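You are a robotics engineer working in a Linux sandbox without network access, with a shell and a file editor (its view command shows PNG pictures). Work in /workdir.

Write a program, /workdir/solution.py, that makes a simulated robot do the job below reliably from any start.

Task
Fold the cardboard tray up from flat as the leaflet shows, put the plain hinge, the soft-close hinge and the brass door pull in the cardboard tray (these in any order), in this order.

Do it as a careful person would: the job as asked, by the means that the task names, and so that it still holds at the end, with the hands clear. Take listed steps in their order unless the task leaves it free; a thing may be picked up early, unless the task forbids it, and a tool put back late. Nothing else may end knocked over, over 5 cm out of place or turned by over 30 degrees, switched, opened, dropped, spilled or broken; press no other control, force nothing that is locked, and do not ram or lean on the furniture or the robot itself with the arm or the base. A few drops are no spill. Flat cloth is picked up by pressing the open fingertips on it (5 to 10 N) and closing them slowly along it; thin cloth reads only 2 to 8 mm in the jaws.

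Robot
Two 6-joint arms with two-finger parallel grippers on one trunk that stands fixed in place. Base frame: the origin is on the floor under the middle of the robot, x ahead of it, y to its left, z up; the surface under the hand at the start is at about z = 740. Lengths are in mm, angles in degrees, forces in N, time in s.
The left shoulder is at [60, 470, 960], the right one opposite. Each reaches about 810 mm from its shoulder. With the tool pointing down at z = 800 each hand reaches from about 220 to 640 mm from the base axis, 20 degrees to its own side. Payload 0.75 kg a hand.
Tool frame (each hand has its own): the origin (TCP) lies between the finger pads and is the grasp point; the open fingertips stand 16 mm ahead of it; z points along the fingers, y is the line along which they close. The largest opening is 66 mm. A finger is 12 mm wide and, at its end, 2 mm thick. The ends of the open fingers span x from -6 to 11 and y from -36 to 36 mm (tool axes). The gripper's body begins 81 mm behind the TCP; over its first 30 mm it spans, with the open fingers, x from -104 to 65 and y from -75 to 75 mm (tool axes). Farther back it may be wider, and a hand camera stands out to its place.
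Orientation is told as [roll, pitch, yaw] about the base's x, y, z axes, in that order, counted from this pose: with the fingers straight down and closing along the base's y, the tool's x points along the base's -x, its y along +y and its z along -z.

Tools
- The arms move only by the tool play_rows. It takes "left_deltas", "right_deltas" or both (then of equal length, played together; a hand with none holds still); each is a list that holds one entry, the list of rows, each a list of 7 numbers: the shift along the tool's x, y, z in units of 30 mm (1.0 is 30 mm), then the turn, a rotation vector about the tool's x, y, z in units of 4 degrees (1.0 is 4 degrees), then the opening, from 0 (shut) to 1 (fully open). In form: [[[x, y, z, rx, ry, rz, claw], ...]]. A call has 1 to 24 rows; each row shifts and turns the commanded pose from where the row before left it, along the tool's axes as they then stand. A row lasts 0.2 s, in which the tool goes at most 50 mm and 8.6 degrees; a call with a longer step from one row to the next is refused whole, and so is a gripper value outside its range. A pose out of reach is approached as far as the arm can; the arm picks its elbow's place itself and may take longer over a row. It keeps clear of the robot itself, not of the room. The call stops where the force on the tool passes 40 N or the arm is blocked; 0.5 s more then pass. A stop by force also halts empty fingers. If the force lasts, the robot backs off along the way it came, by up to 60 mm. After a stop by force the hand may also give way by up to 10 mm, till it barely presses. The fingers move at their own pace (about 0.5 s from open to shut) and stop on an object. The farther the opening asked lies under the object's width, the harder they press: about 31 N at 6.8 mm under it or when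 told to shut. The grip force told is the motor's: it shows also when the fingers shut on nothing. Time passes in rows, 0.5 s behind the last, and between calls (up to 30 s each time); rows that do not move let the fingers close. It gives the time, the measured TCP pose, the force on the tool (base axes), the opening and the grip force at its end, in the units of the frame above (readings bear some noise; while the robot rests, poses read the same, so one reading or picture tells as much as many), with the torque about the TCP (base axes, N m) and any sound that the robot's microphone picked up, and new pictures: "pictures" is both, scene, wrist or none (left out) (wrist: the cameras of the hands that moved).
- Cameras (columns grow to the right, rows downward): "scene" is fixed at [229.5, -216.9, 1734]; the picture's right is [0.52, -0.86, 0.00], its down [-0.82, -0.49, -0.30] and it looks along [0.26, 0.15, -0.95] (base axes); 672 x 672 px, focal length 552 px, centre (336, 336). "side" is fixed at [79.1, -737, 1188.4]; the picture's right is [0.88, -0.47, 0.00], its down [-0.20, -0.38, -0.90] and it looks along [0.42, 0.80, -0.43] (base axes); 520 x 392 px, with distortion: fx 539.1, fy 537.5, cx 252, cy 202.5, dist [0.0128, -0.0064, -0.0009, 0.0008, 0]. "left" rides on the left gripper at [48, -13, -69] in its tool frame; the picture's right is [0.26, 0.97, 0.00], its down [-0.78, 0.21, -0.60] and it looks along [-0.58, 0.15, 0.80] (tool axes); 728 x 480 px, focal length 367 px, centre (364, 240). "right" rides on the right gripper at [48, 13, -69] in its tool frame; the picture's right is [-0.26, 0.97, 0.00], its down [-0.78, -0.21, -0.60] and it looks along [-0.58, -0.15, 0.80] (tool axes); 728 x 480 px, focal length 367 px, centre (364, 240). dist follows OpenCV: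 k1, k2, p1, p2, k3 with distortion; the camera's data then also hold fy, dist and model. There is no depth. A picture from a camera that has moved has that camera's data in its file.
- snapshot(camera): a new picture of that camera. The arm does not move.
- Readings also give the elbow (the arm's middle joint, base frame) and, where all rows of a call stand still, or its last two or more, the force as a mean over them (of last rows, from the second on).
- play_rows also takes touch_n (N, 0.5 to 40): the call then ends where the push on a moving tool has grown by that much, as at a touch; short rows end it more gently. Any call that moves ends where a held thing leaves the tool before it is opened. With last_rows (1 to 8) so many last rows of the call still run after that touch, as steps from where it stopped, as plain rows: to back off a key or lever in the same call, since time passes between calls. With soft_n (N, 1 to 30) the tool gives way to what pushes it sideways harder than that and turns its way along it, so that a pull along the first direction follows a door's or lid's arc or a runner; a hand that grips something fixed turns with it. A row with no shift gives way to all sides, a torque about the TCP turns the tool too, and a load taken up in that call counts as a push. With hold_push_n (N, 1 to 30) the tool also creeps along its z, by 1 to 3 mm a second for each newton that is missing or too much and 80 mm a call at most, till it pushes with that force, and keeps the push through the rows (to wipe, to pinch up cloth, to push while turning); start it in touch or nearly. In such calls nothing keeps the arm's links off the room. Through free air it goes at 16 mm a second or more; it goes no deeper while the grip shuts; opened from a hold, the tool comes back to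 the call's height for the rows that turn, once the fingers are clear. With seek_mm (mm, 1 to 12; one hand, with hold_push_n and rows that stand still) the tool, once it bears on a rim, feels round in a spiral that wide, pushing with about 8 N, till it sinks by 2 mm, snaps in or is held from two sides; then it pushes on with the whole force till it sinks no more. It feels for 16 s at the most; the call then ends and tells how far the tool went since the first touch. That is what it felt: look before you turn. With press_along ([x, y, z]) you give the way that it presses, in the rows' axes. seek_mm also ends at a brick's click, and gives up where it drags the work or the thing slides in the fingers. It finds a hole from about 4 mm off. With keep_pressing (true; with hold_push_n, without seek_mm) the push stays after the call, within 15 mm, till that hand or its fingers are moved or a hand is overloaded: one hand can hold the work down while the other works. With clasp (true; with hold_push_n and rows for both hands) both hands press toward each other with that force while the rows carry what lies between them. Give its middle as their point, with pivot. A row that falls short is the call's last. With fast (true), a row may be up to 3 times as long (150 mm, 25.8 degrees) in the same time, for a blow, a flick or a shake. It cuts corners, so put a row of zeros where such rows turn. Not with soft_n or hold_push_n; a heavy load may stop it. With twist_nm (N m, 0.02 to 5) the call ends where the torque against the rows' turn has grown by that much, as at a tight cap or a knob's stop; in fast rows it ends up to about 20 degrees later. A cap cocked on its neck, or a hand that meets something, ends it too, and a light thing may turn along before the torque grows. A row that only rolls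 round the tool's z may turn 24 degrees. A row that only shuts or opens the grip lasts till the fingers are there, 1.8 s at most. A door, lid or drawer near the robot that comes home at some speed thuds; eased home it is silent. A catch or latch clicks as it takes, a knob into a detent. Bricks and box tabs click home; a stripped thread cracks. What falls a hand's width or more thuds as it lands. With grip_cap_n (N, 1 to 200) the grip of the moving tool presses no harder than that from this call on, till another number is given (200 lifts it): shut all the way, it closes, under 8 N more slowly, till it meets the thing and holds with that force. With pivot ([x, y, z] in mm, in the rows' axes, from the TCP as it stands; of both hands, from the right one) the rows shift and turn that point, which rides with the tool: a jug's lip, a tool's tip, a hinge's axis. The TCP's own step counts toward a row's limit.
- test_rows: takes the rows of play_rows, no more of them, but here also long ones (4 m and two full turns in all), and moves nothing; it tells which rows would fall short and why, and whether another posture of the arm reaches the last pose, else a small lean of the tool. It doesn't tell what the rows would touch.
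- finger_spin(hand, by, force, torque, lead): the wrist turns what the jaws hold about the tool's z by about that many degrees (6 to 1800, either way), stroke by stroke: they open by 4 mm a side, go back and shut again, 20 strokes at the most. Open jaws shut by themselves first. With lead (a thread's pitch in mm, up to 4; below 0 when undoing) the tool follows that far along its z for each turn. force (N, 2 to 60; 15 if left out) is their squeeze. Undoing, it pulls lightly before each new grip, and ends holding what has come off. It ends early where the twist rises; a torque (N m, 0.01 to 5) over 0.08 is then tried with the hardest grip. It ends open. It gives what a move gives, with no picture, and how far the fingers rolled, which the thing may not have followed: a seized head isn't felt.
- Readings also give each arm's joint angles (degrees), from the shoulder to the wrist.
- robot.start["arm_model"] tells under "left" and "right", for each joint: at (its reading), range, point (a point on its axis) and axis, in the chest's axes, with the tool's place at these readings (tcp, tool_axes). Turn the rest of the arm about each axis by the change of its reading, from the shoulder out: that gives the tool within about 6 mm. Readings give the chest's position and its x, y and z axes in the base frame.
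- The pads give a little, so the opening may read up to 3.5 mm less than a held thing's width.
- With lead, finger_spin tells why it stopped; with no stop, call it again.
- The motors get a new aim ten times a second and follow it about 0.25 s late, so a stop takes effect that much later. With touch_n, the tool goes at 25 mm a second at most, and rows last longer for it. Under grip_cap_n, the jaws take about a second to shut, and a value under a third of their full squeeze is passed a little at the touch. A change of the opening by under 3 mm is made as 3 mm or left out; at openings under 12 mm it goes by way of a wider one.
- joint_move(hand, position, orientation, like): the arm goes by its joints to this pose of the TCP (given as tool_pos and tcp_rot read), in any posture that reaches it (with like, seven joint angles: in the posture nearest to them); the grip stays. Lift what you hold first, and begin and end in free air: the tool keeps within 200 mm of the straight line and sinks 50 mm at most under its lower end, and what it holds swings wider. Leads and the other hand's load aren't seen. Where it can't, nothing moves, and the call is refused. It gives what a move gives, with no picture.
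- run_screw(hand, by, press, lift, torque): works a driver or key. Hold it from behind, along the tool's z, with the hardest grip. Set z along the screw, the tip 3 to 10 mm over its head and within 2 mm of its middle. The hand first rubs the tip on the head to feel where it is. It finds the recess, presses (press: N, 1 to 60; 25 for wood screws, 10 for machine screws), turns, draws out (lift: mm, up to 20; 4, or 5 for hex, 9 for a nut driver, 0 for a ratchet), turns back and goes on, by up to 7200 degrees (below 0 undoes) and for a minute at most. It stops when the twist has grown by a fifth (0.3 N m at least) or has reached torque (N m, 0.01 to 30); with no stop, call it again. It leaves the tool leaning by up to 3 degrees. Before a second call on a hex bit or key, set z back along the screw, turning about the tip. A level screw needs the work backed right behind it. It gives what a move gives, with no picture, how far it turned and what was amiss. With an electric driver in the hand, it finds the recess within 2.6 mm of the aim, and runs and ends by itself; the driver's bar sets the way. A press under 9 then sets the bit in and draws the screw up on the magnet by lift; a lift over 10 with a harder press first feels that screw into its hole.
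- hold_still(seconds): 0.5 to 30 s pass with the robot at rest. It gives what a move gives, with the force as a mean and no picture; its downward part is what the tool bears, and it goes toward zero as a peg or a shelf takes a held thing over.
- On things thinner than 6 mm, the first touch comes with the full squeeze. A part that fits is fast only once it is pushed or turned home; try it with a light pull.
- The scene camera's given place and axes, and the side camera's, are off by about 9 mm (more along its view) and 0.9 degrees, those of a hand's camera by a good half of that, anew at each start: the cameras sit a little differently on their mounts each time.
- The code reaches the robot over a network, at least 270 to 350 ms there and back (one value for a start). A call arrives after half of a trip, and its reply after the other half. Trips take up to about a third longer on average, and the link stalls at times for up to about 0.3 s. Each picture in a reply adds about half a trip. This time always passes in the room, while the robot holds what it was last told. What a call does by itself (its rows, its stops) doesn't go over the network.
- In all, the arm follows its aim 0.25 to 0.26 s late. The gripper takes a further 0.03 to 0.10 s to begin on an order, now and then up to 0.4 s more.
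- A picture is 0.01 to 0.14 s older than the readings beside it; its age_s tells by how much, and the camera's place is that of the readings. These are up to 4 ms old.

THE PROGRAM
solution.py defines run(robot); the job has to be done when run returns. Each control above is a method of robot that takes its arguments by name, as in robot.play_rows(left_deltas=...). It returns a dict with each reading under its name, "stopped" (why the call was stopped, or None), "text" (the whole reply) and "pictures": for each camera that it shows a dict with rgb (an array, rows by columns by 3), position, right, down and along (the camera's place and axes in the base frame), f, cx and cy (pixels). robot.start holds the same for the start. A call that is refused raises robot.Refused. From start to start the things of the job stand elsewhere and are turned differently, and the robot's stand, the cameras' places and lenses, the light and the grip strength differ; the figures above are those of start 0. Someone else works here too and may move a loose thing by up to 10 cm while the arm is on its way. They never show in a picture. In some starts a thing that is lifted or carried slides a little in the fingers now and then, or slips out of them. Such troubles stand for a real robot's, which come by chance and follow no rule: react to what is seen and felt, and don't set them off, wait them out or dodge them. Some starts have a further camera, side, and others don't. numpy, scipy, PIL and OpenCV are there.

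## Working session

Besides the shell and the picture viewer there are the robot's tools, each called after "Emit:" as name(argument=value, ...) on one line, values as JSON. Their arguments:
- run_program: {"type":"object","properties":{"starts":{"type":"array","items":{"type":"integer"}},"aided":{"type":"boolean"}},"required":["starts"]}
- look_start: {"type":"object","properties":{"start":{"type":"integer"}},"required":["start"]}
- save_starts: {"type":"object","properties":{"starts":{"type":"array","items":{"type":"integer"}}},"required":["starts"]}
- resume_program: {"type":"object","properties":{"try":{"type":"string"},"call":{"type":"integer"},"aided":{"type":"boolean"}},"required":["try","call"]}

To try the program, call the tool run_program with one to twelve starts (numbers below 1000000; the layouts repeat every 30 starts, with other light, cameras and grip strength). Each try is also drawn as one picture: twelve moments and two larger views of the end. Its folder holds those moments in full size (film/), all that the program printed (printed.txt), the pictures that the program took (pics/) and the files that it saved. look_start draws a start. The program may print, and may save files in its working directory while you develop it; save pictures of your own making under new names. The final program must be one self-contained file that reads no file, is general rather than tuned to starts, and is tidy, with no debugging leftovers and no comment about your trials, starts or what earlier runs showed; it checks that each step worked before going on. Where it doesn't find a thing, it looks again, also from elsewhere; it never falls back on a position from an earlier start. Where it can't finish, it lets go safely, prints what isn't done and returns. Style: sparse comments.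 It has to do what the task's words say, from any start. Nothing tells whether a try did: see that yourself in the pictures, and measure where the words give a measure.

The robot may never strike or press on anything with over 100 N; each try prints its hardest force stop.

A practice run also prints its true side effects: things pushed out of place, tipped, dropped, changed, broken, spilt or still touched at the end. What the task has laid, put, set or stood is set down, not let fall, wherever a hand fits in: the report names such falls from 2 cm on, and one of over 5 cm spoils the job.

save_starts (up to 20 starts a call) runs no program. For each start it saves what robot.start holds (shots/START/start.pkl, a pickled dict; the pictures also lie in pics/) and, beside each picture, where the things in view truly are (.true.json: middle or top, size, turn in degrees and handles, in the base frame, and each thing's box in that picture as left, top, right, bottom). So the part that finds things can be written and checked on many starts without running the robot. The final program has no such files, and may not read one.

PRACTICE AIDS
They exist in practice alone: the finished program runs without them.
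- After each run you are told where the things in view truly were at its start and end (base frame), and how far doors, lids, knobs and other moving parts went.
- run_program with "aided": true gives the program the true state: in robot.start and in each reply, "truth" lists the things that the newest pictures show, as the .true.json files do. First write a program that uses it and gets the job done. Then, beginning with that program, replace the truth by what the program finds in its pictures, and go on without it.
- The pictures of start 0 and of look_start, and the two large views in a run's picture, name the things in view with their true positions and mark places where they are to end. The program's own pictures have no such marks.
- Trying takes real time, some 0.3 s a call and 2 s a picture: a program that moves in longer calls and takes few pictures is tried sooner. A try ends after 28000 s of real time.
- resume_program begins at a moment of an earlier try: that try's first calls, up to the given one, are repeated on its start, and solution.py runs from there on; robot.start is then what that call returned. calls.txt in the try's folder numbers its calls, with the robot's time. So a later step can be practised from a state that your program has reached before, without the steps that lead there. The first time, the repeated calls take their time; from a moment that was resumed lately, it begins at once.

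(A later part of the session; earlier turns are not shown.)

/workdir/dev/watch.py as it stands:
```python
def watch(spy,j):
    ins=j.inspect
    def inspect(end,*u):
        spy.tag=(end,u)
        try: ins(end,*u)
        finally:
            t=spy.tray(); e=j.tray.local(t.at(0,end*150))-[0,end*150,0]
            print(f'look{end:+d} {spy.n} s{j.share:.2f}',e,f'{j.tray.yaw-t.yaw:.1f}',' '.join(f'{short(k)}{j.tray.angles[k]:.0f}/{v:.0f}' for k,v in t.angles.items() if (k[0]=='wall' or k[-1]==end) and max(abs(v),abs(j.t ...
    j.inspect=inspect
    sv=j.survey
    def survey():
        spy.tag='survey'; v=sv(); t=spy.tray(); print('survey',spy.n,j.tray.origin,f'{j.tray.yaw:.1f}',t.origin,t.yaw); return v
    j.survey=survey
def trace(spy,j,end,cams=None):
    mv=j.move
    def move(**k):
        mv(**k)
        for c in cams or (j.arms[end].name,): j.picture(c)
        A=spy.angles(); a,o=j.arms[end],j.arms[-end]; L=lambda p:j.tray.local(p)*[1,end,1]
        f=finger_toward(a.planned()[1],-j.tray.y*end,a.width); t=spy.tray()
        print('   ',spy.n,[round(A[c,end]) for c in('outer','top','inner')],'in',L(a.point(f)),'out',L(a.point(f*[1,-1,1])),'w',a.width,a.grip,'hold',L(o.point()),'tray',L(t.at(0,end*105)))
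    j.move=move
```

View /workdir/dev/a.png

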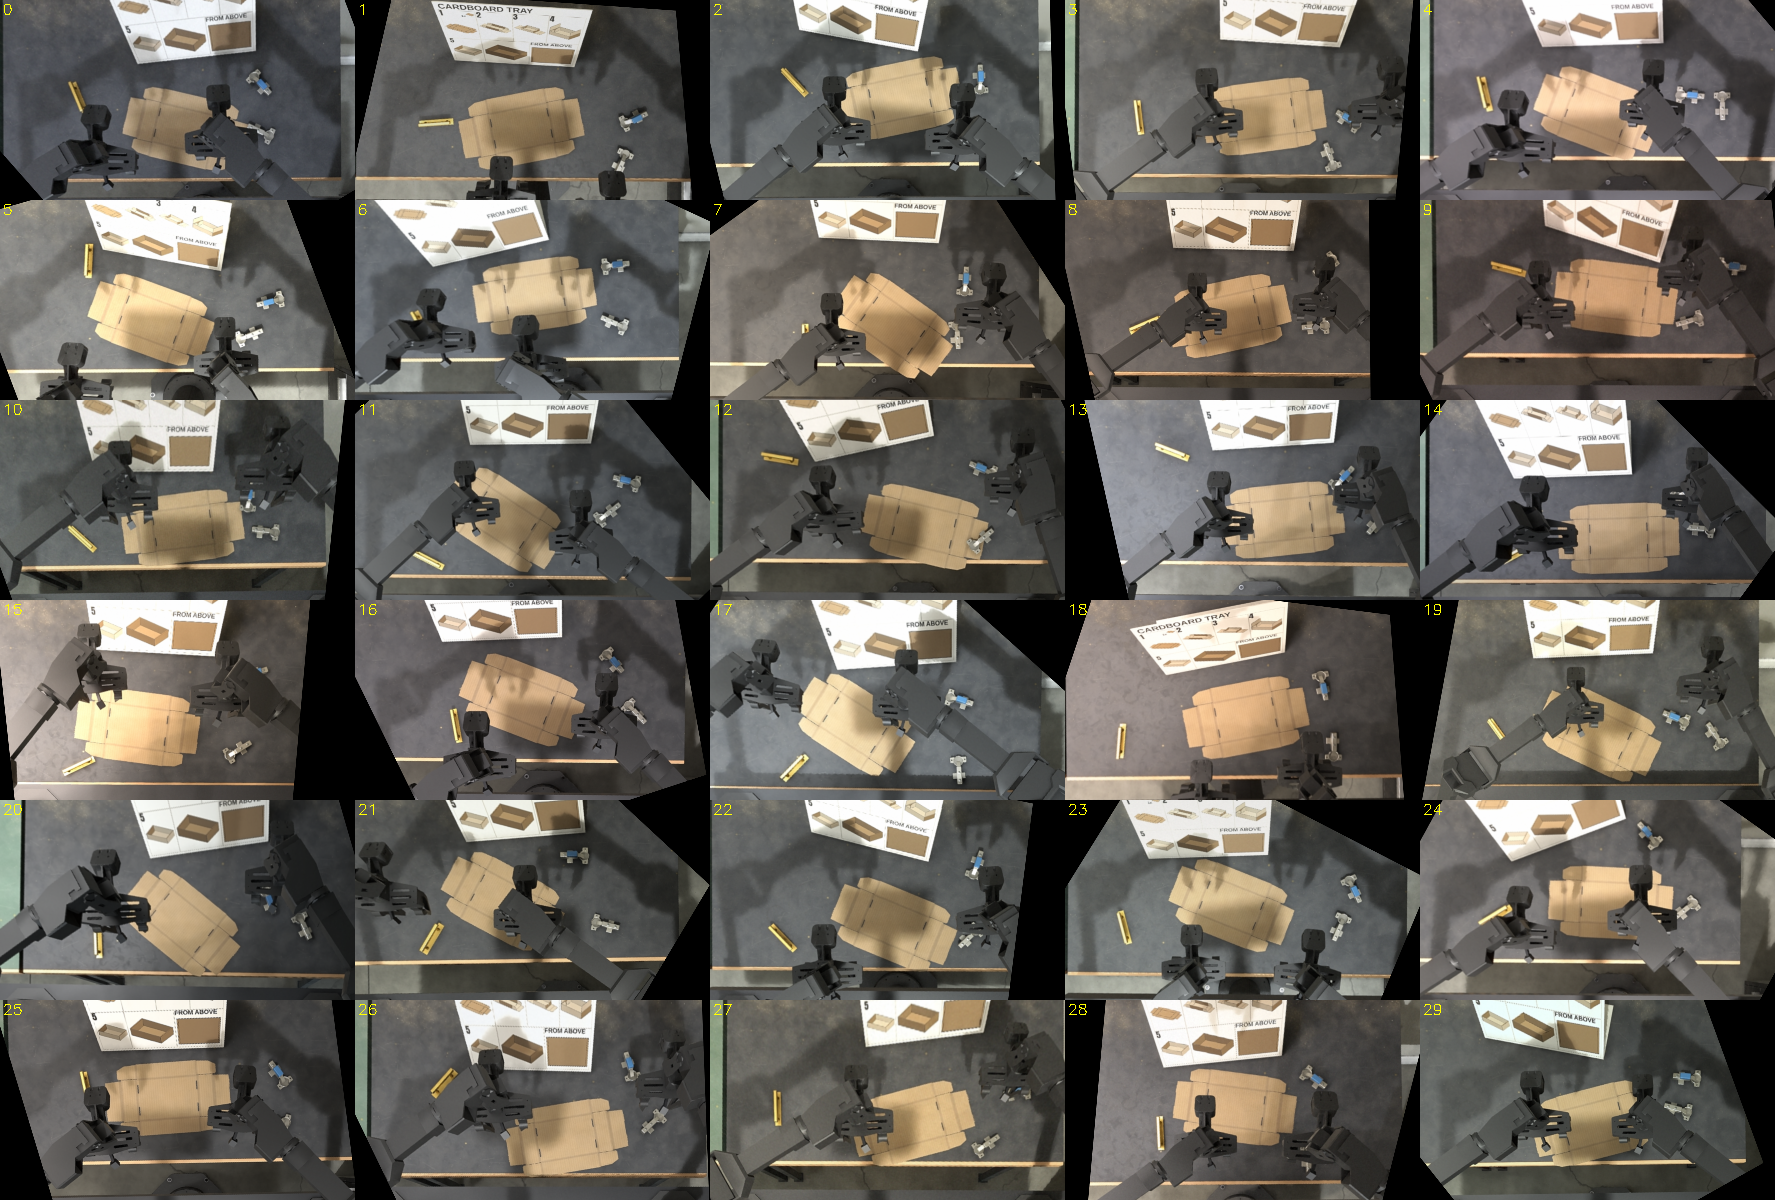

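View /workdir/dev/b.png

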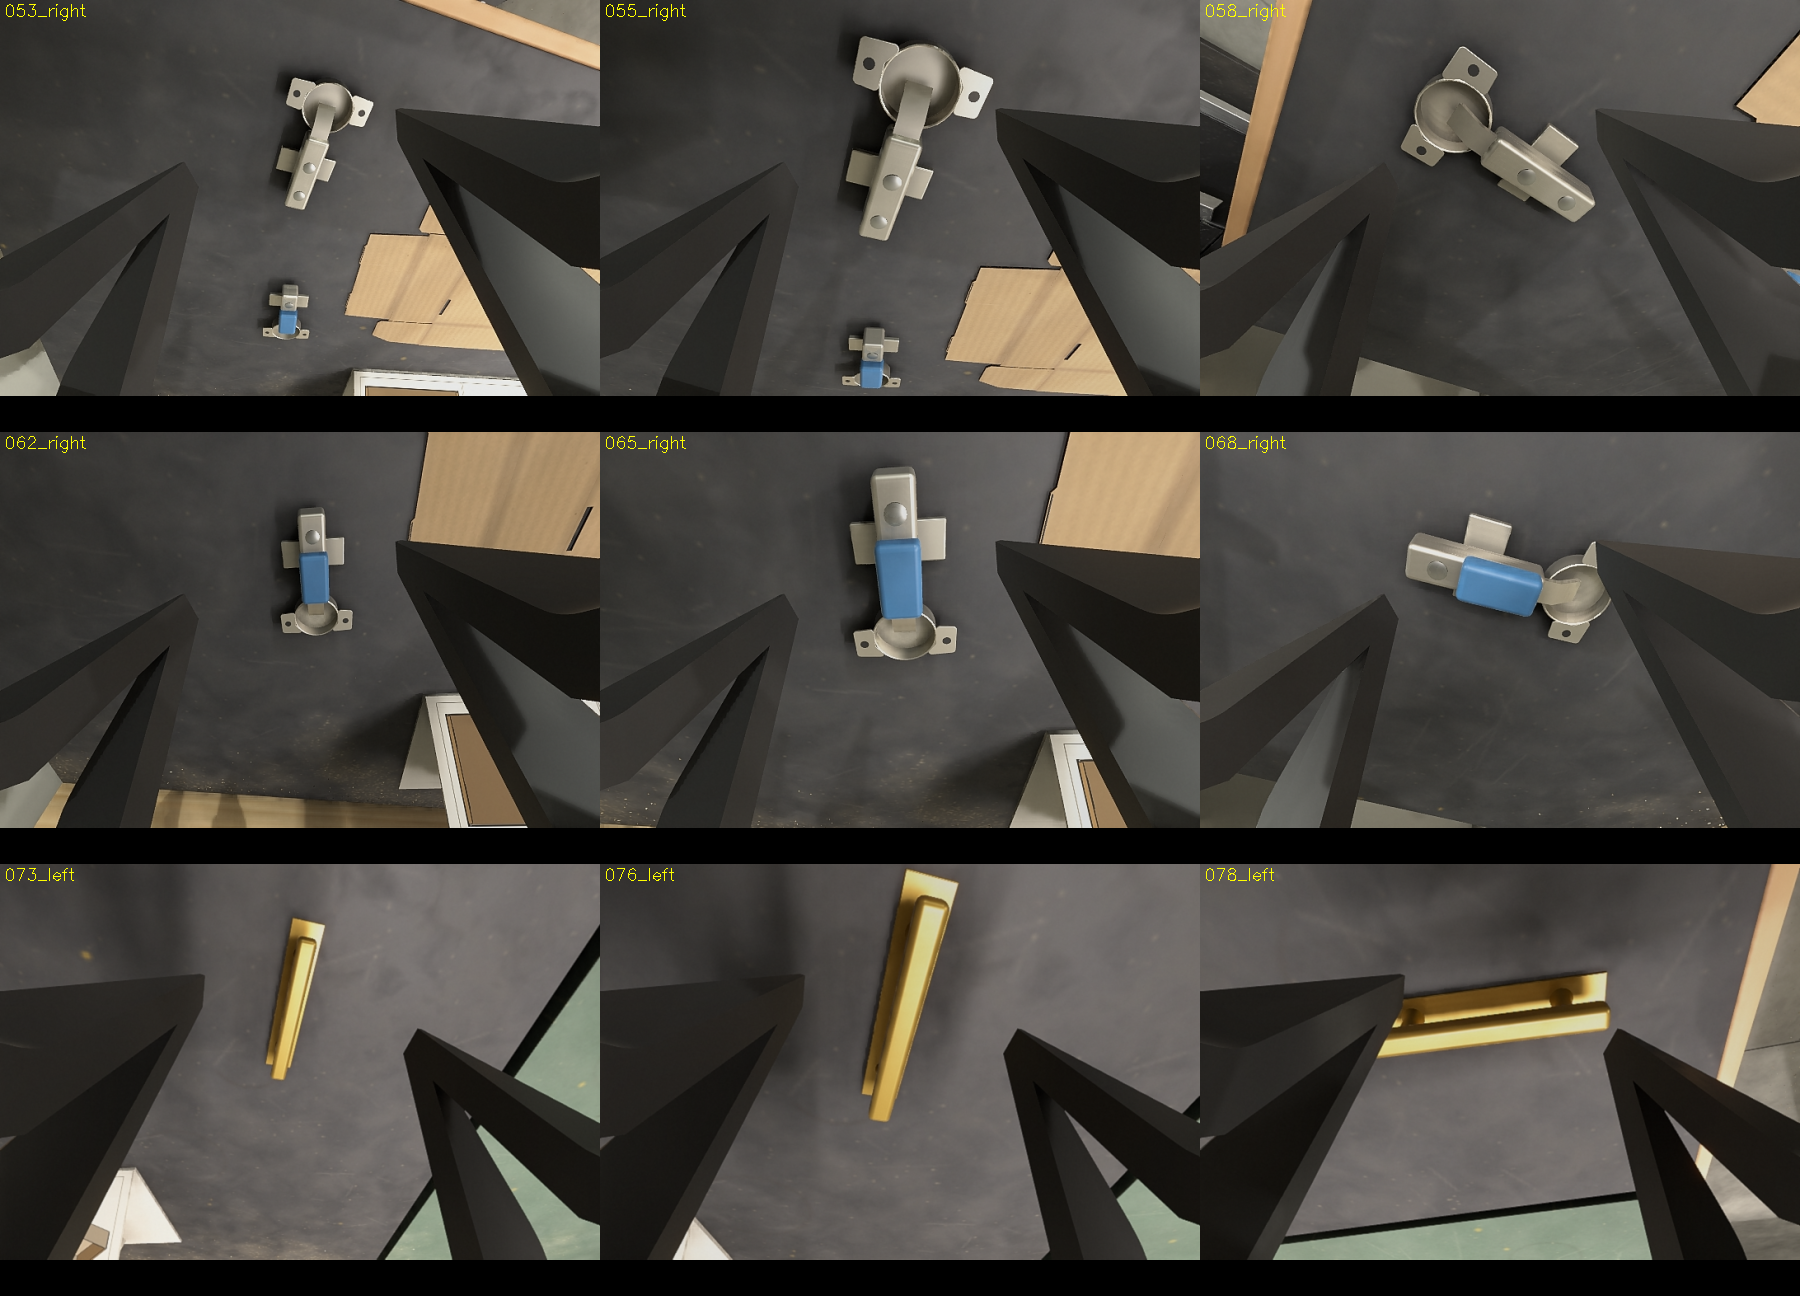

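```bash
cd /workdir; ls; ls dev dev/src; wc -l dev/src/*.py; cat dev/build.py
```

```text
dev
pics
runs
shots
solution.py
src
start0
dev:
__pycache__
a.png
b.png
build.py
cal1.py
cal2.py
f1.py
f2.py
f3.py
f4.py
f5.py
f6.py
f7.py
f8.py
f9.py
fake.py
fake2.py
fing.py
fold1.py
fold2.py
fold3.py
fric.py
fric2.py
fric3.py
fric4.py
fric5.py
fric6.py
geom.py
kin.py
lib0.py
lib1.py
m0.png
m1.png
m2.png
mont.py
o1.py
o2.py
o3.py
off.py
shim.py
show.py
sol.py
stiff.py
t1.py
t2.py
t3.py
t4.py
truth.py
v1.py
v2.py
v3.py
view.py
watch.py
x1.py
x2.py
x3.py
"""build.py [final | test-file]: joins src/*.py into solution.py (and dev/sol.py for offline use)."""
import glob,sys
body=''.join(open(f).read() for f in sorted(glob.glob('/workdir/src/*.py')))
open('/workdir/dev/sol.py','w').write(body)
if len(sys.argv)>1:
    if sys.argv[1]!='final': body+='\n\n'+open('/workdir/dev/shim.py').read()+open('/workdir/dev/watch.py').read()+(open(sys.argv[1]).read() if sys.argv[1]!='shim' else '')
    open('/workdir/solution.py','w').write(body)ls: cannot access 'dev/src': No such file or directory
wc: 'dev/src/*.py': No such file or directory
```

```bash
cd /workdir/dev; cat src/a_base.py
```

```text
cat: src/a_base.py: No such file or directory
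```

```bash
cd /workdir/dev; cat src/b_vision.py
```

```text
cat: src/b_vision.py: No such file or directory
```

```bash
cd /workdir; wc -l src/*.py; cat src/a_base.py
```

```text
  263 src/a_base.py
  266 src/b_vision.py
  102 src/c_calib.py
  123 src/d_station.py
  388 src/e_fold.py
 1142 total
"""Folds the cardboard tray, then puts the two hinges and the door pull in it.

Units are mm, degrees and N. The tray's frame has x across it and y along it. A `side` is -1 for
the long wall nearer the robot and 1 for the other; an `end` is 1 on the left and -1 on the right.
"""
import itertools
import re

import cv2
import numpy as np
from scipy.optimize import least_squares
from scipy.spatial.transform import Rotation

TABLE = 740.0
AHEAD, LEFT, UP = np.eye(3)
ZERO = np.zeros(3)


class Setback(Exception):
    """A step did not go as planned and has to be taken up afresh."""


class GiveUp(Exception):
    """The job cannot be finished."""


def sin(a):
    return np.sin(np.radians(a))


def cos(a):
    return np.cos(np.radians(a))


def tan(a):
    return np.tan(np.radians(a))


def heading(v):
    return np.degrees(np.arctan2(v[1], v[0]))


def wrap(a, period=360):
    return (a + period / 2) % period - period / 2


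def norm(v):
    return np.linalg.norm(v, axis=-1)


def unit(v):
    return np.asarray(v) / np.maximum(norm(v), 1e-9)[..., None]


def turn(rotvec):
    return cv2.Rodrigues(np.radians(np.array(rotvec, float)))[0]


def turn_of(matrix):
    return Rotation.from_matrix(matrix).as_rotvec(degrees=True)


def on_table(p, height=0.0):
    return np.array([p[0], p[1], TABLE + height])


# ---------------------------------------------------------------- arms

JOINT_LOW = np.array([-175, -104, 2, -175, -105, -175.0])
JOINT_HIGH = np.array([175, 70, 178, 175, 126, 175.0])
STIFFNESS = np.array([43, 265, 227, 12, 60, 10.4])  # N m / rad
FRICTION_LAG = np.array([0.13, 0.66, 0.45, 0.17, 0.24, 0.2])
OPEN = 66


def tool_axes(pointing, closing, camera_side):
    z = unit(pointing)
    y = unit(closing - z * (z @ closing))
    if np.cross(y, z) @ camera_side < 0:
        y = -y
    return np.column_stack([np.cross(y, z), y, z])


def fingertip(finger=0, gap=OPEN):
    """The tip of finger -1 or 1 in the tool frame; 0 is the point between them."""
    return np.array([3.8, finger * gap / 2, 16.4])


TIP = fingertip()


def joint_margin(q):
    return -np.inf if q is None else min((q - JOINT_LOW).min(), (JOINT_HIGH - q).min())


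class Arm:
    """Plans a hand's way in joint space, allowing for the joints' offsets, friction and give."""

    def __init__(self, end, reply):
        self.end = end
        self.name = "left" if end > 0 else "right"
        self.shoulder = np.array([60.0, 470.0 * end, 960.0])
        self.offsets = np.zeros(6)
        self.mount, self.neutral = np.zeros(6), 0.0
        self.bias = np.array([0, -0.2, 0, 0, 0, 0.0])
        self.update(reply)
        self.gap = min(self.width, OPEN)
        self.forget_plan()

    def update(self, reply):
        rpy = Rotation.from_euler("xyz", reply[self.name + "_tcp_rot"], degrees=True)
        self.reading = np.array(reply[self.name + "_tool_pos"], float), rpy.as_matrix() * [-1, 1, -1]
        self.q = self.ik(*self.reading, np.delete(reply[self.name + "_joint angles"], 2))
        self.width = reply[self.name + "_finger_gap"]
        self.grip = reply[self.name + "_finger_force"]

    def forget_plan(self):
        self.command, self.goal, self.way = self.reading, self.q.copy(), []
        self.sense, self.force = np.zeros(6), ZERO

    def chain(self, q):
        """The tool's pose, and each joint's axis with a point on it."""
        p, frame, joints = self.shoulder, np.eye(3), []
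        roll = -self.end * UP
        links = ZERO, (60, 0, 300), (0, 0, 300), ZERO, ZERO, (0, 0, 200)
        for angle, axis, link in zip(q, (roll, LEFT, LEFT, roll, LEFT, roll), links):
            joints.append((p, frame @ axis))
            frame = frame @ turn(axis * angle)
            p = p + frame @ link
        return p, frame, joints

    def fk(self, q):
        return self.chain(q)[:2]

    def ik(self, p, axes, near=None):
        wrist = p - 200 * axes[:, 2] - self.shoulder
        upper, crank, radius = np.hypot(60, 300), heading((300, 60)), norm(wrist[:2])
        c = (wrist @ wrist - upper ** 2 - 300 ** 2) / (600 * upper)
        if abs(c) > 1:
            return None
        bend = np.degrees(np.arccos(c))
        pitch = heading((wrist[2], radius)) - heading((upper + 300 * c, 300 * sin(bend)))
        m = (turn(UP * heading(wrist)) @ turn(LEFT * (pitch + bend))).T @ axes
        q = np.array([-self.end * heading(wrist), pitch - crank, bend + crank, -self.end * heading(m[:, 2]),
                      heading((m[2, 2], norm(m[:2, 2]))), -self.end * heading((-m[2, 0], m[2, 1]))])
        if near is None:
            return q
        postures = [near + wrap(p - near) for p in (q, q + [0, 0, 0, 180, -2 * q[4], 180])]
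        return min(postures, key=lambda p: np.abs(p - near).sum())

    def point(self, at=TIP):
        p, axes = self.fk(self.q + self.offsets)
        return p + axes @ at

    def planned(self, at=TIP):
        p, axes = self.fk(self.goal + self.offsets)
        return p + axes @ at, axes

    def reaches(self, p, axes, at=TIP, margin=4):
        return joint_margin(self.ik(p - axes @ at, axes)) > margin

    def solve(self, p, axes, at, near=None):
        q = self.ik(p - axes @ at, axes, None if near is None else near + self.offsets)
        if joint_margin(q) < -1:
            raise Setback(f"the {self.name} hand cannot reach {p.round()}")
        return q - self.offsets

    def add(self, q, gap=None, force=ZERO, at=TIP, resting=False):
        """Appends a waypoint at which `at` pushes with `force`."""
        p, axes, joints = self.chain(q)
        torque = np.array([np.cross(axis, p + axes @ at - origin) @ force for origin, axis in joints]) / 1000
        self.sense = np.zeros(6) if resting else np.clip(self.sense + (q - self.goal) / 0.15, -1, 1)
        self.goal, self.force = q, force
        self.gap = self.gap if gap is None else gap
        aim = q + FRICTION_LAG * self.sense + self.bias + np.degrees(torque / STIFFNESS)
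        self.way.append((*self.fk(np.clip(aim, JOINT_LOW + 0.2, JOINT_HIGH - 0.2)), self.gap / OPEN))

    def to(self, p, axes=None, at=TIP, gap=None, force=ZERO, step=30, rows=1, resting=False):
        """Takes `at` along a straight line to p."""
        p0, axes0 = self.planned(at)
        w = ZERO if axes is None else turn_of(axes0.T @ axes)
        force0 = self.force
        n = np.ceil(max(rows, norm(p - p0) / step, norm(w) / 6, norm(force - force0) / 3))
        for k in np.arange(1, n + 1) / n:
            q = self.solve(p0 + (p - p0) * k, axes0 @ turn(w * k), at, self.goal)
            self.add(q, gap, force0 + (force - force0) * k, at, resting)

    def by(self, shift, **options):
        self.to(self.planned()[0] + shift, **options)

    def swing(self, p, axes, at=TIP, gap=None):
        """Takes `at` to p by turning all joints evenly."""
        q0, q1 = self.goal, self.solve(p, axes, at)
        n = int(max(np.abs(q1 - q0) / [3, 3, 3, 5, 5, 7])) + 1
        for k in range(1, n + 1):
            self.add(q0 + (q1 - q0) * k / n, gap)

    def rows(self, waypoints):
        rows = []
        for p, axes, claw in waypoints:
            p0, axes0 = self.command
            shift, w = axes0.T @ (p - p0), turn_of(axes0.T @ axes)
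            n = int(max(norm(shift) / 48, norm(w) / 8.3)) + 1
            for k in range(n):
                rows.append(np.r_[turn(w * k / n).T @ shift / n / 30, w / n / 4, claw].tolist())
            self.command = p, axes
        return rows


class Rig:
    """Plays the arms' plans on the robot."""

    def __init__(self, robot):
        self.robot = robot
        self.arms = {end: Arm(end, robot.start) for end in (1, -1)}
        self.clicks = 0

    def note(self, reply):
        for arm in self.arms.values():
            arm.update(reply)
        self.clicks += sum(line.count("click") for line in reply["text"].split("\n") if "heard" in line)

    def play(self, waypoints, options):
        rows = {arm.name + "_deltas": arm.rows(way) for arm, way in waypoints.items()}
        count = max(map(len, rows.values()))
        for r in rows.values():
            r += [[0, 0, 0, 0, 0, 0, r[-1][6]]] * (count - len(r))
        for i in range(0, count, 24):
            reply = self.robot.play_rows(**{k: [r[i:i + 24]] for k, r in rows.items()}, **options)
            self.note(reply)
            if reply["stopped"]:
                return reply["stopped"]
        return None

    def move(self, learn=True, carrying=False, **options):
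        """Plays what is planned. Card that springs out of the fingers is no reason to stop."""
        todo = {arm: arm.way for arm in self.arms.values() if arm.way}
        moved = list(todo)
        while todo:
            stopped = self.play({arm: way[:24] for arm, way in todo.items()}, options)
            done = 24
            if stopped and (carrying or "left the tool" not in stopped):
                for arm in self.arms.values():
                    arm.forget_plan()
                raise Setback(stopped.split(";")[0])
            if stopped:
                row = re.search(r"row (\d+)", stopped)
                done = int(row[1]) - 1 if row else 0
                for arm in self.arms.values():
                    way = todo.get(arm, [(*arm.command, arm.gap / OPEN)])
                    todo[arm] = way + way[-1:] * (done + 1 - len(way))
                    arm.command = arm.reading
            todo = {arm: way[done:] for arm, way in todo.items() if way[done:]}
        for arm in moved:
            arm.way = []
            if learn and not arm.force.any():
                arm.bias += 0.7 * np.clip(arm.goal - arm.q, -1, 1) * np.abs(arm.sense)

    def wait(self, seconds):
        self.note(self.robot.hold_still(seconds=seconds))

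    def picture(self, camera):
        return self.robot.snapshot(camera=camera)["pictures"][camera]
```

```bash
cd /workdir; cat src/b_vision.py
```

```text
# ---------------------------------------------------------------- the tray's shape

CARD = 1.7
HALF_X, HALF_Y, WALL = 70.9, 105.8, 52.6
EAR_ROOT, EAR_END = 103.4, 170.3
TOP_ROOT, INNER_ROOT, FLAP_END = 157.8, 162.6, 213.6


def blank_panels():
    """Each panel by name: its parent, its crease (outward direction and distance) and its outline."""
    def mirrored(*half):
        return np.array([*half, *[(-x, y) for x, y in half[::-1]]])

    panels = {"floor": (None, None, None, mirrored((HALF_X, -HALF_Y), (HALF_X, HALF_Y)))}
    for side in (-1, 1):
        wall = np.array([(HALF_X, -EAR_ROOT), (123.5, -EAR_ROOT), (123.5, EAR_ROOT), (HALF_X, EAR_ROOT)])
        panels["wall", side] = "floor", side * AHEAD, HALF_X, wall * [side, 1]
    for end in (-1, 1):
        ear = np.array([(73, EAR_ROOT), (121.5, EAR_ROOT), (119, 147.5), (106, EAR_END), (77.5, EAR_END), (73, 166.5)])
        for side in (-1, 1):
            panels["ear", side, end] = ("wall", side), end * LEFT, EAR_ROOT, ear * [side, end]
        inner = mirrored((69.5, INNER_ROOT), (66.5, FLAP_END), (53, FLAP_END), (51, 215.3), (24, 215.3), (22, FLAP_END))
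        panels["outer", end] = "floor", end * LEFT, HALF_Y, mirrored((72, HALF_Y), (72, TOP_ROOT)) * [1, end]
        panels["top", end] = ("outer", end), end * LEFT, TOP_ROOT, mirrored((70, TOP_ROOT), (70, INNER_ROOT)) * [1, end]
        panels["inner", end] = ("top", end), end * LEFT, INNER_ROOT, inner * [1, end]
    return panels


def rim_samples(outline):
    """Points along an outline, each followed by a point ahead of it and one outside of it."""
    inside_left = np.sign(cv2.contourArea(outline.astype("f4"), oriented=True))
    samples = []
    for a, b in zip(outline, np.roll(outline, -1, 0)):
        length, d = norm(b - a), unit(b - a)
        if length > 9:
            for t in np.linspace(2, length - 2, int(length / 4)):
                samples += [a + d * t, a + d * (t + 0.5), a + d * t + 0.5 * inside_left * d[::-1] * [1, -1]]
    return np.array(samples)


PANELS = blank_panels()
OUTLINES = {name: panel[3] for name, panel in PANELS.items()}
RIMS = {name: rim_samples(outline) for name, outline in OUTLINES.items()}


class Tray:
    """The tray's pose and the angles of its creases."""

    def __init__(self, origin, axes, angles=None):
        self.origin, self.axes = origin, axes
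        self.x, self.y = axes[:, 0], axes[:, 1]
        self.yaw = heading(self.x)
        self.angles = dict(angles or dict.fromkeys(list(PANELS)[1:], 0.0))

    def at(self, x, y, z=0.0):
        return self.origin + self.axes @ [x, y, z]

    def local(self, p):
        return (p - self.origin) @ self.axes

    def moved(self, motion, pivot):
        r = turn(motion[3:6])
        return Tray(pivot + r @ (self.origin - pivot) + motion[:3], r @ self.axes, self.angles)

    def bent(self, angles):
        return Tray(self.origin, self.axes, {**self.angles, **angles})

    def place(self, shapes, eye):
        """Puts points given on the flat blank on the faces that are turned to the eye."""
        frames, placed = {"floor": (self.at(0, 0, CARD / 2), self.axes)}, []
        for name, (parent, outward, distance, _) in PANELS.items():
            if parent:
                origin, axes = frames[parent]
                bent = axes @ turn(np.cross(outward, UP) * self.angles[name])
                frames[name] = origin + (axes - bent) @ outward * distance, bent
            origin, axes = frames[name]
            face = axes[:, 2] * np.sign((eye - origin) @ axes[:, 2]) * CARD / 2
            placed.append(origin + face + shapes[name] @ axes[:, :2].T)
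        return placed


# ---------------------------------------------------------------- pictures

def hand_camera(arm, mount):
    """The hand camera's place and axes in the tool frame."""
    axes = np.array([[0.2559 * arm.end, 0.9667, 0], [-0.7756, 0.2053 * arm.end, -0.5968],
                     [-0.577, 0.1527 * arm.end, 0.8023]]).T
    return np.array([47.8, -12.7 * arm.end, -69.8]) + mount[:3], turn(mount[3:]) @ axes


def ramp(image, low, high):
    return np.clip((image - low) / (high - low), 0, 1).astype("f4")


def sample(image, points, outside=0):
    points = points.astype("f4")
    return cv2.remap(image, points[..., 0], points[..., 1], cv2.INTER_LINEAR, borderValue=outside)


def neutral_warmth(picture):
    """The log of red over blue on the grey table."""
    rgb = cv2.GaussianBlur(picture["rgb"].astype("f4"), (0, 0), 1.2)
    warmth, light = np.log((rgb[..., 0] + 12) / (rgb[..., 2] + 12)), rgb.mean(2)
    counts, bins = np.histogram(warmth[(light > 50) & (light < 150)], 30, (-0.3, 0.2))
    return bins[np.convolve(counts, [1, 2, 3, 2, 1], "same").argmax()] + 0.01


class View:
    """A picture with the camera's pose, and how much each pixel looks like card."""

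    def __init__(self, picture, neutral, eye=ZERO, axes=np.eye(3)):
        self.eye, self.axes, self.neutral = eye, axes, neutral
        self.focal = np.array([picture["f"], picture.get("fy", picture["f"])])
        self.centre = np.array([picture["cx"], picture["cy"]])
        self.rgb = cv2.GaussianBlur(picture["rgb"].astype("f4"), (0, 0), 0.7)
        red, blue = self.rgb[..., 0] + 12, (self.rgb[..., 2] + 12) * np.exp(neutral)
        self.tint = (red - blue).astype("f4")
        self.card = cv2.GaussianBlur(ramp(np.log(red / blue), 0.14, 0.26) * ramp(self.tint, 10, 20), (0, 0), 0.6)
        self.hidden = np.zeros_like(self.tint)

    def pixels(self, camera_points):
        return self.centre + self.focal * camera_points[..., :2] / np.maximum(camera_points[..., 2:], 1)

    def project(self, points):
        return self.pixels((points - self.eye) @ self.axes)

    def ground(self, pixels, height=0.0):
        rays = np.concatenate([(pixels - self.centre) / self.focal, np.ones_like(pixels[..., :1])], -1) @ self.axes.T
        return self.eye + rays * (TABLE + height - self.eye[2]) / np.minimum(rays[..., 2:], -1e-3)

    def draw(self, polygons):
        mask = np.zeros(self.card.shape, "u1")
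        for polygon in polygons:
            points, kept = (polygon - self.eye) @ self.axes, []
            for a, b in zip(points, np.roll(points, -1, 0)):
                if a[2] > 20:
                    kept.append(a)
                if (a[2] > 20) != (b[2] > 20):
                    kept.append(a + (b - a) * (20 - a[2]) / (b[2] - a[2]))
            if kept:
                cv2.fillPoly(mask, [np.round(self.pixels(np.array(kept)) * 8).astype("i4")], 1, shift=3)
        return mask.astype("f4")

    def silhouette(self, tray):
        return self.draw(tray.place(OUTLINES, self.eye))

    def hide(self, corners):
        ahead = corners[(corners - self.eye) @ self.axes[:, 2] > 20]
        if len(ahead) > 2:
            cv2.fillConvexPoly(self.hidden, cv2.convexHull(self.project(ahead).astype("i4")), 1)

    def hide_hand(self, p, axes, gap=OPEN, slack=0.0):
        """Masks a hand's fingers and, given some slack, the rest of it."""
        def taper(*sections):
            return np.array([(x, y, z) for z, xs, ys in sections
                             for x in np.add(xs, [-slack, slack]) for y in np.add(ys, [-slack, slack])])

        inner = gap / 2 - 1.5
        finger = taper((18 + slack, (-3, 11), (inner, inner + 5.5)), (-30, (-22, 22), (inner, inner + 28.5)))
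        parts = [finger, finger * [1, -1, 1]]
        if slack:
            parts += [taper((-30, (-22, 22), (-inner - 28, inner + 28)), (-81, (-104, 68), (-75, 75))),
                      taper((-81, (-104, 68), (-75, 75)), (-230, (-60, 60), (-60, 60)))]
        for part in parts:
            self.hide(p + part @ axes.T)

    def find_edges(self, points, normals, reach):
        """How far along each normal the card ends, and whether it does so clearly."""
        steps = np.arange(-reach - 3, reach + 3.01, 0.5)
        line = points[:, None] + normals[:, None] * steps[:, None]
        tint, card, hidden = sample(self.tint, line), sample(self.card, line), sample(self.hidden, line, 1)
        drop = (tint[:, 4:-8] - tint[:, 8:-4]) / (np.abs(tint[:, :-12]) + 15)
        score = drop * card[:, :-12] * (1 - card[:, 12:]) * (hidden[:, :-12] + hidden[:, 12:] == 0)
        best = np.clip(score.argmax(1), 1, score.shape[1] - 2)
        before, peak, after = (score[np.arange(len(best)), best + k] for k in (-1, 0, 1))
        fraction = np.clip(0.5 * (before - after) / np.minimum(before - 2 * peak + after, -1e-6), -1, 1)
        return steps[best + 6] + 0.5 * fraction, (peak > 0.12) & (peak >= np.maximum(before, after))


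def rim_normals(pixels):
    points, ahead, outside = pixels[0::3], pixels[1::3], pixels[2::3]
    normals = unit(ahead - points)[:, ::-1] * [1, -1]
    return points, normals * np.sign(((outside - points) * normals).sum(1))[:, None]


def fit_tray(view, tray, pivot, spread, creases=(), reaches=(20, 12, 8, 5, 3, 3)):
    """Fits the tray's outline to the card's edges, by a motion about the pivot and some creases.

    Returns the tray, the share of its visible outline that was found, and the motion's covariance.
    """
    def varied(x):
        return tray.moved(x, pivot).bent({c: tray.angles[c] + d for c, d in zip(creases, x[6:])})

    def rim(x):
        return np.vstack(varied(x).place(RIMS, view.eye))

    prior = np.diag(np.r_[spread, [6.0] * len(creases)] ** -2.0)
    x, information, share = np.zeros(len(prior)), prior, 0.0
    for reach in reaches:
        placed = rim(x)
        points, normals = rim_normals(view.project(placed))
        covered = np.maximum(view.silhouette(varied(x)), view.hidden)
        probes = points[:, None] + normals[:, None] * np.array([2.0, 5.0])[:, None]
        visible = (sample(covered, probes, 1).max(1) < 0.3) & ((placed[::3] - view.eye) @ view.axes[:, 2] > 30)
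        shifts, clear = view.find_edges(points, normals, reach)
        used = visible & clear
        if used.sum() < 25:
            return tray, 0.0, np.linalg.inv(prior)[:6, :6]
        targets = (points + normals * shifts[:, None])[used]

        def misses(x):
            return ((view.project(rim(x)[::3][used]) - targets) * normals[used]).sum(1)

        miss = misses(x)
        slope = np.column_stack([(misses(x + d) - miss) / 0.01 for d in 0.01 * np.eye(len(x))])
        for _ in range(4):
            weights = 1 / (1 + (miss / (reach / 4)) ** 2) / max(reach / 3, 1.5) ** 2
            information = slope.T @ (slope * weights[:, None]) + prior
            change = -np.linalg.solve(information, slope.T @ (weights * miss) + prior @ x)
            x, miss = x + change, miss + slope @ change
        share = (np.abs(miss) < 1.5).sum() / visible.sum()
    return varied(x), share, np.linalg.inv(information)[:6, :6]


def flap_angles(end, outer, bend):
    top = np.clip(0.73 * (bend - 60), 0, 90)
    return {("outer", end): outer, ("top", end): top, ("inner", end): bend - top}


def scan_crease(view, tray, crease):
    """Tries a crease, or a whole end flap, at all angles; keeps it as it is unless another suits clearly better."""
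    def score(tray):
        return float((votes * view.silhouette(tray)).sum())

    votes = (2 * view.card - 1) * (1 - view.hidden)
    if crease[0] == "outer":
        options = [flap_angles(crease[1], outer, bend) for outer in range(0, 91, 6)
                   for bend in range(0, 181, 10) if bend > 0.8 * outer - 10]
    else:
        options = [{crease: angle} for angle in range(0, 100, 4)]
    best = max(map(tray.bent, options), key=score)
    return best if score(best) > score(tray) + 150 else tray


def search_tray(view, tray, yaws, reach):
    """Slides the tray's silhouette over a plan of the table; returns the best place and its score."""
    def plan(image, half, outside):
        xs = np.arange(-half, half + 1, 3.0)
        grid = on_table(tray.origin) + xs[:, None, None] * AHEAD + xs[None, :, None] * LEFT
        seen = (grid - view.eye) @ view.axes[:, 2] > 30
        return np.where(seen, sample(image, view.project(grid), outside), outside).astype("f4")

    votes, found = plan((2 * view.card - 1) * (1 - view.hidden), 252 + reach // 3 * 3, 0), []
    for yaw in yaws:
        turned = tray.moved(np.array([0, 0, 0, 0, 0, yaw]), tray.origin)
        shape = np.zeros((169, 169), "u1")
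        for polygon in turned.place(OUTLINES, view.eye):
            shadow = view.eye + (polygon - view.eye) * (TABLE - view.eye[2]) / (polygon[:, 2:] - view.eye[2])
            cv2.fillPoly(shape, [np.round(((shadow - tray.origin)[:, 1::-1] / 3 + 84) * 8).astype("i4")], 1, shift=3)
        template = 2.0 * shape - cv2.dilate(shape, np.ones((9, 9), "u1"))
        scores = cv2.matchTemplate(votes, template.astype("f4"), cv2.TM_CCORR) / np.abs(template).sum()
        cell = np.array(np.unravel_index(scores.argmax(), scores.shape)) - reach // 3
        found.append((scores.max(), turned.moved(np.r_[3.0 * cell, 0, 0, 0, 0], ZERO)))
    return max(found, key=lambda f: f[0])[::-1]
```

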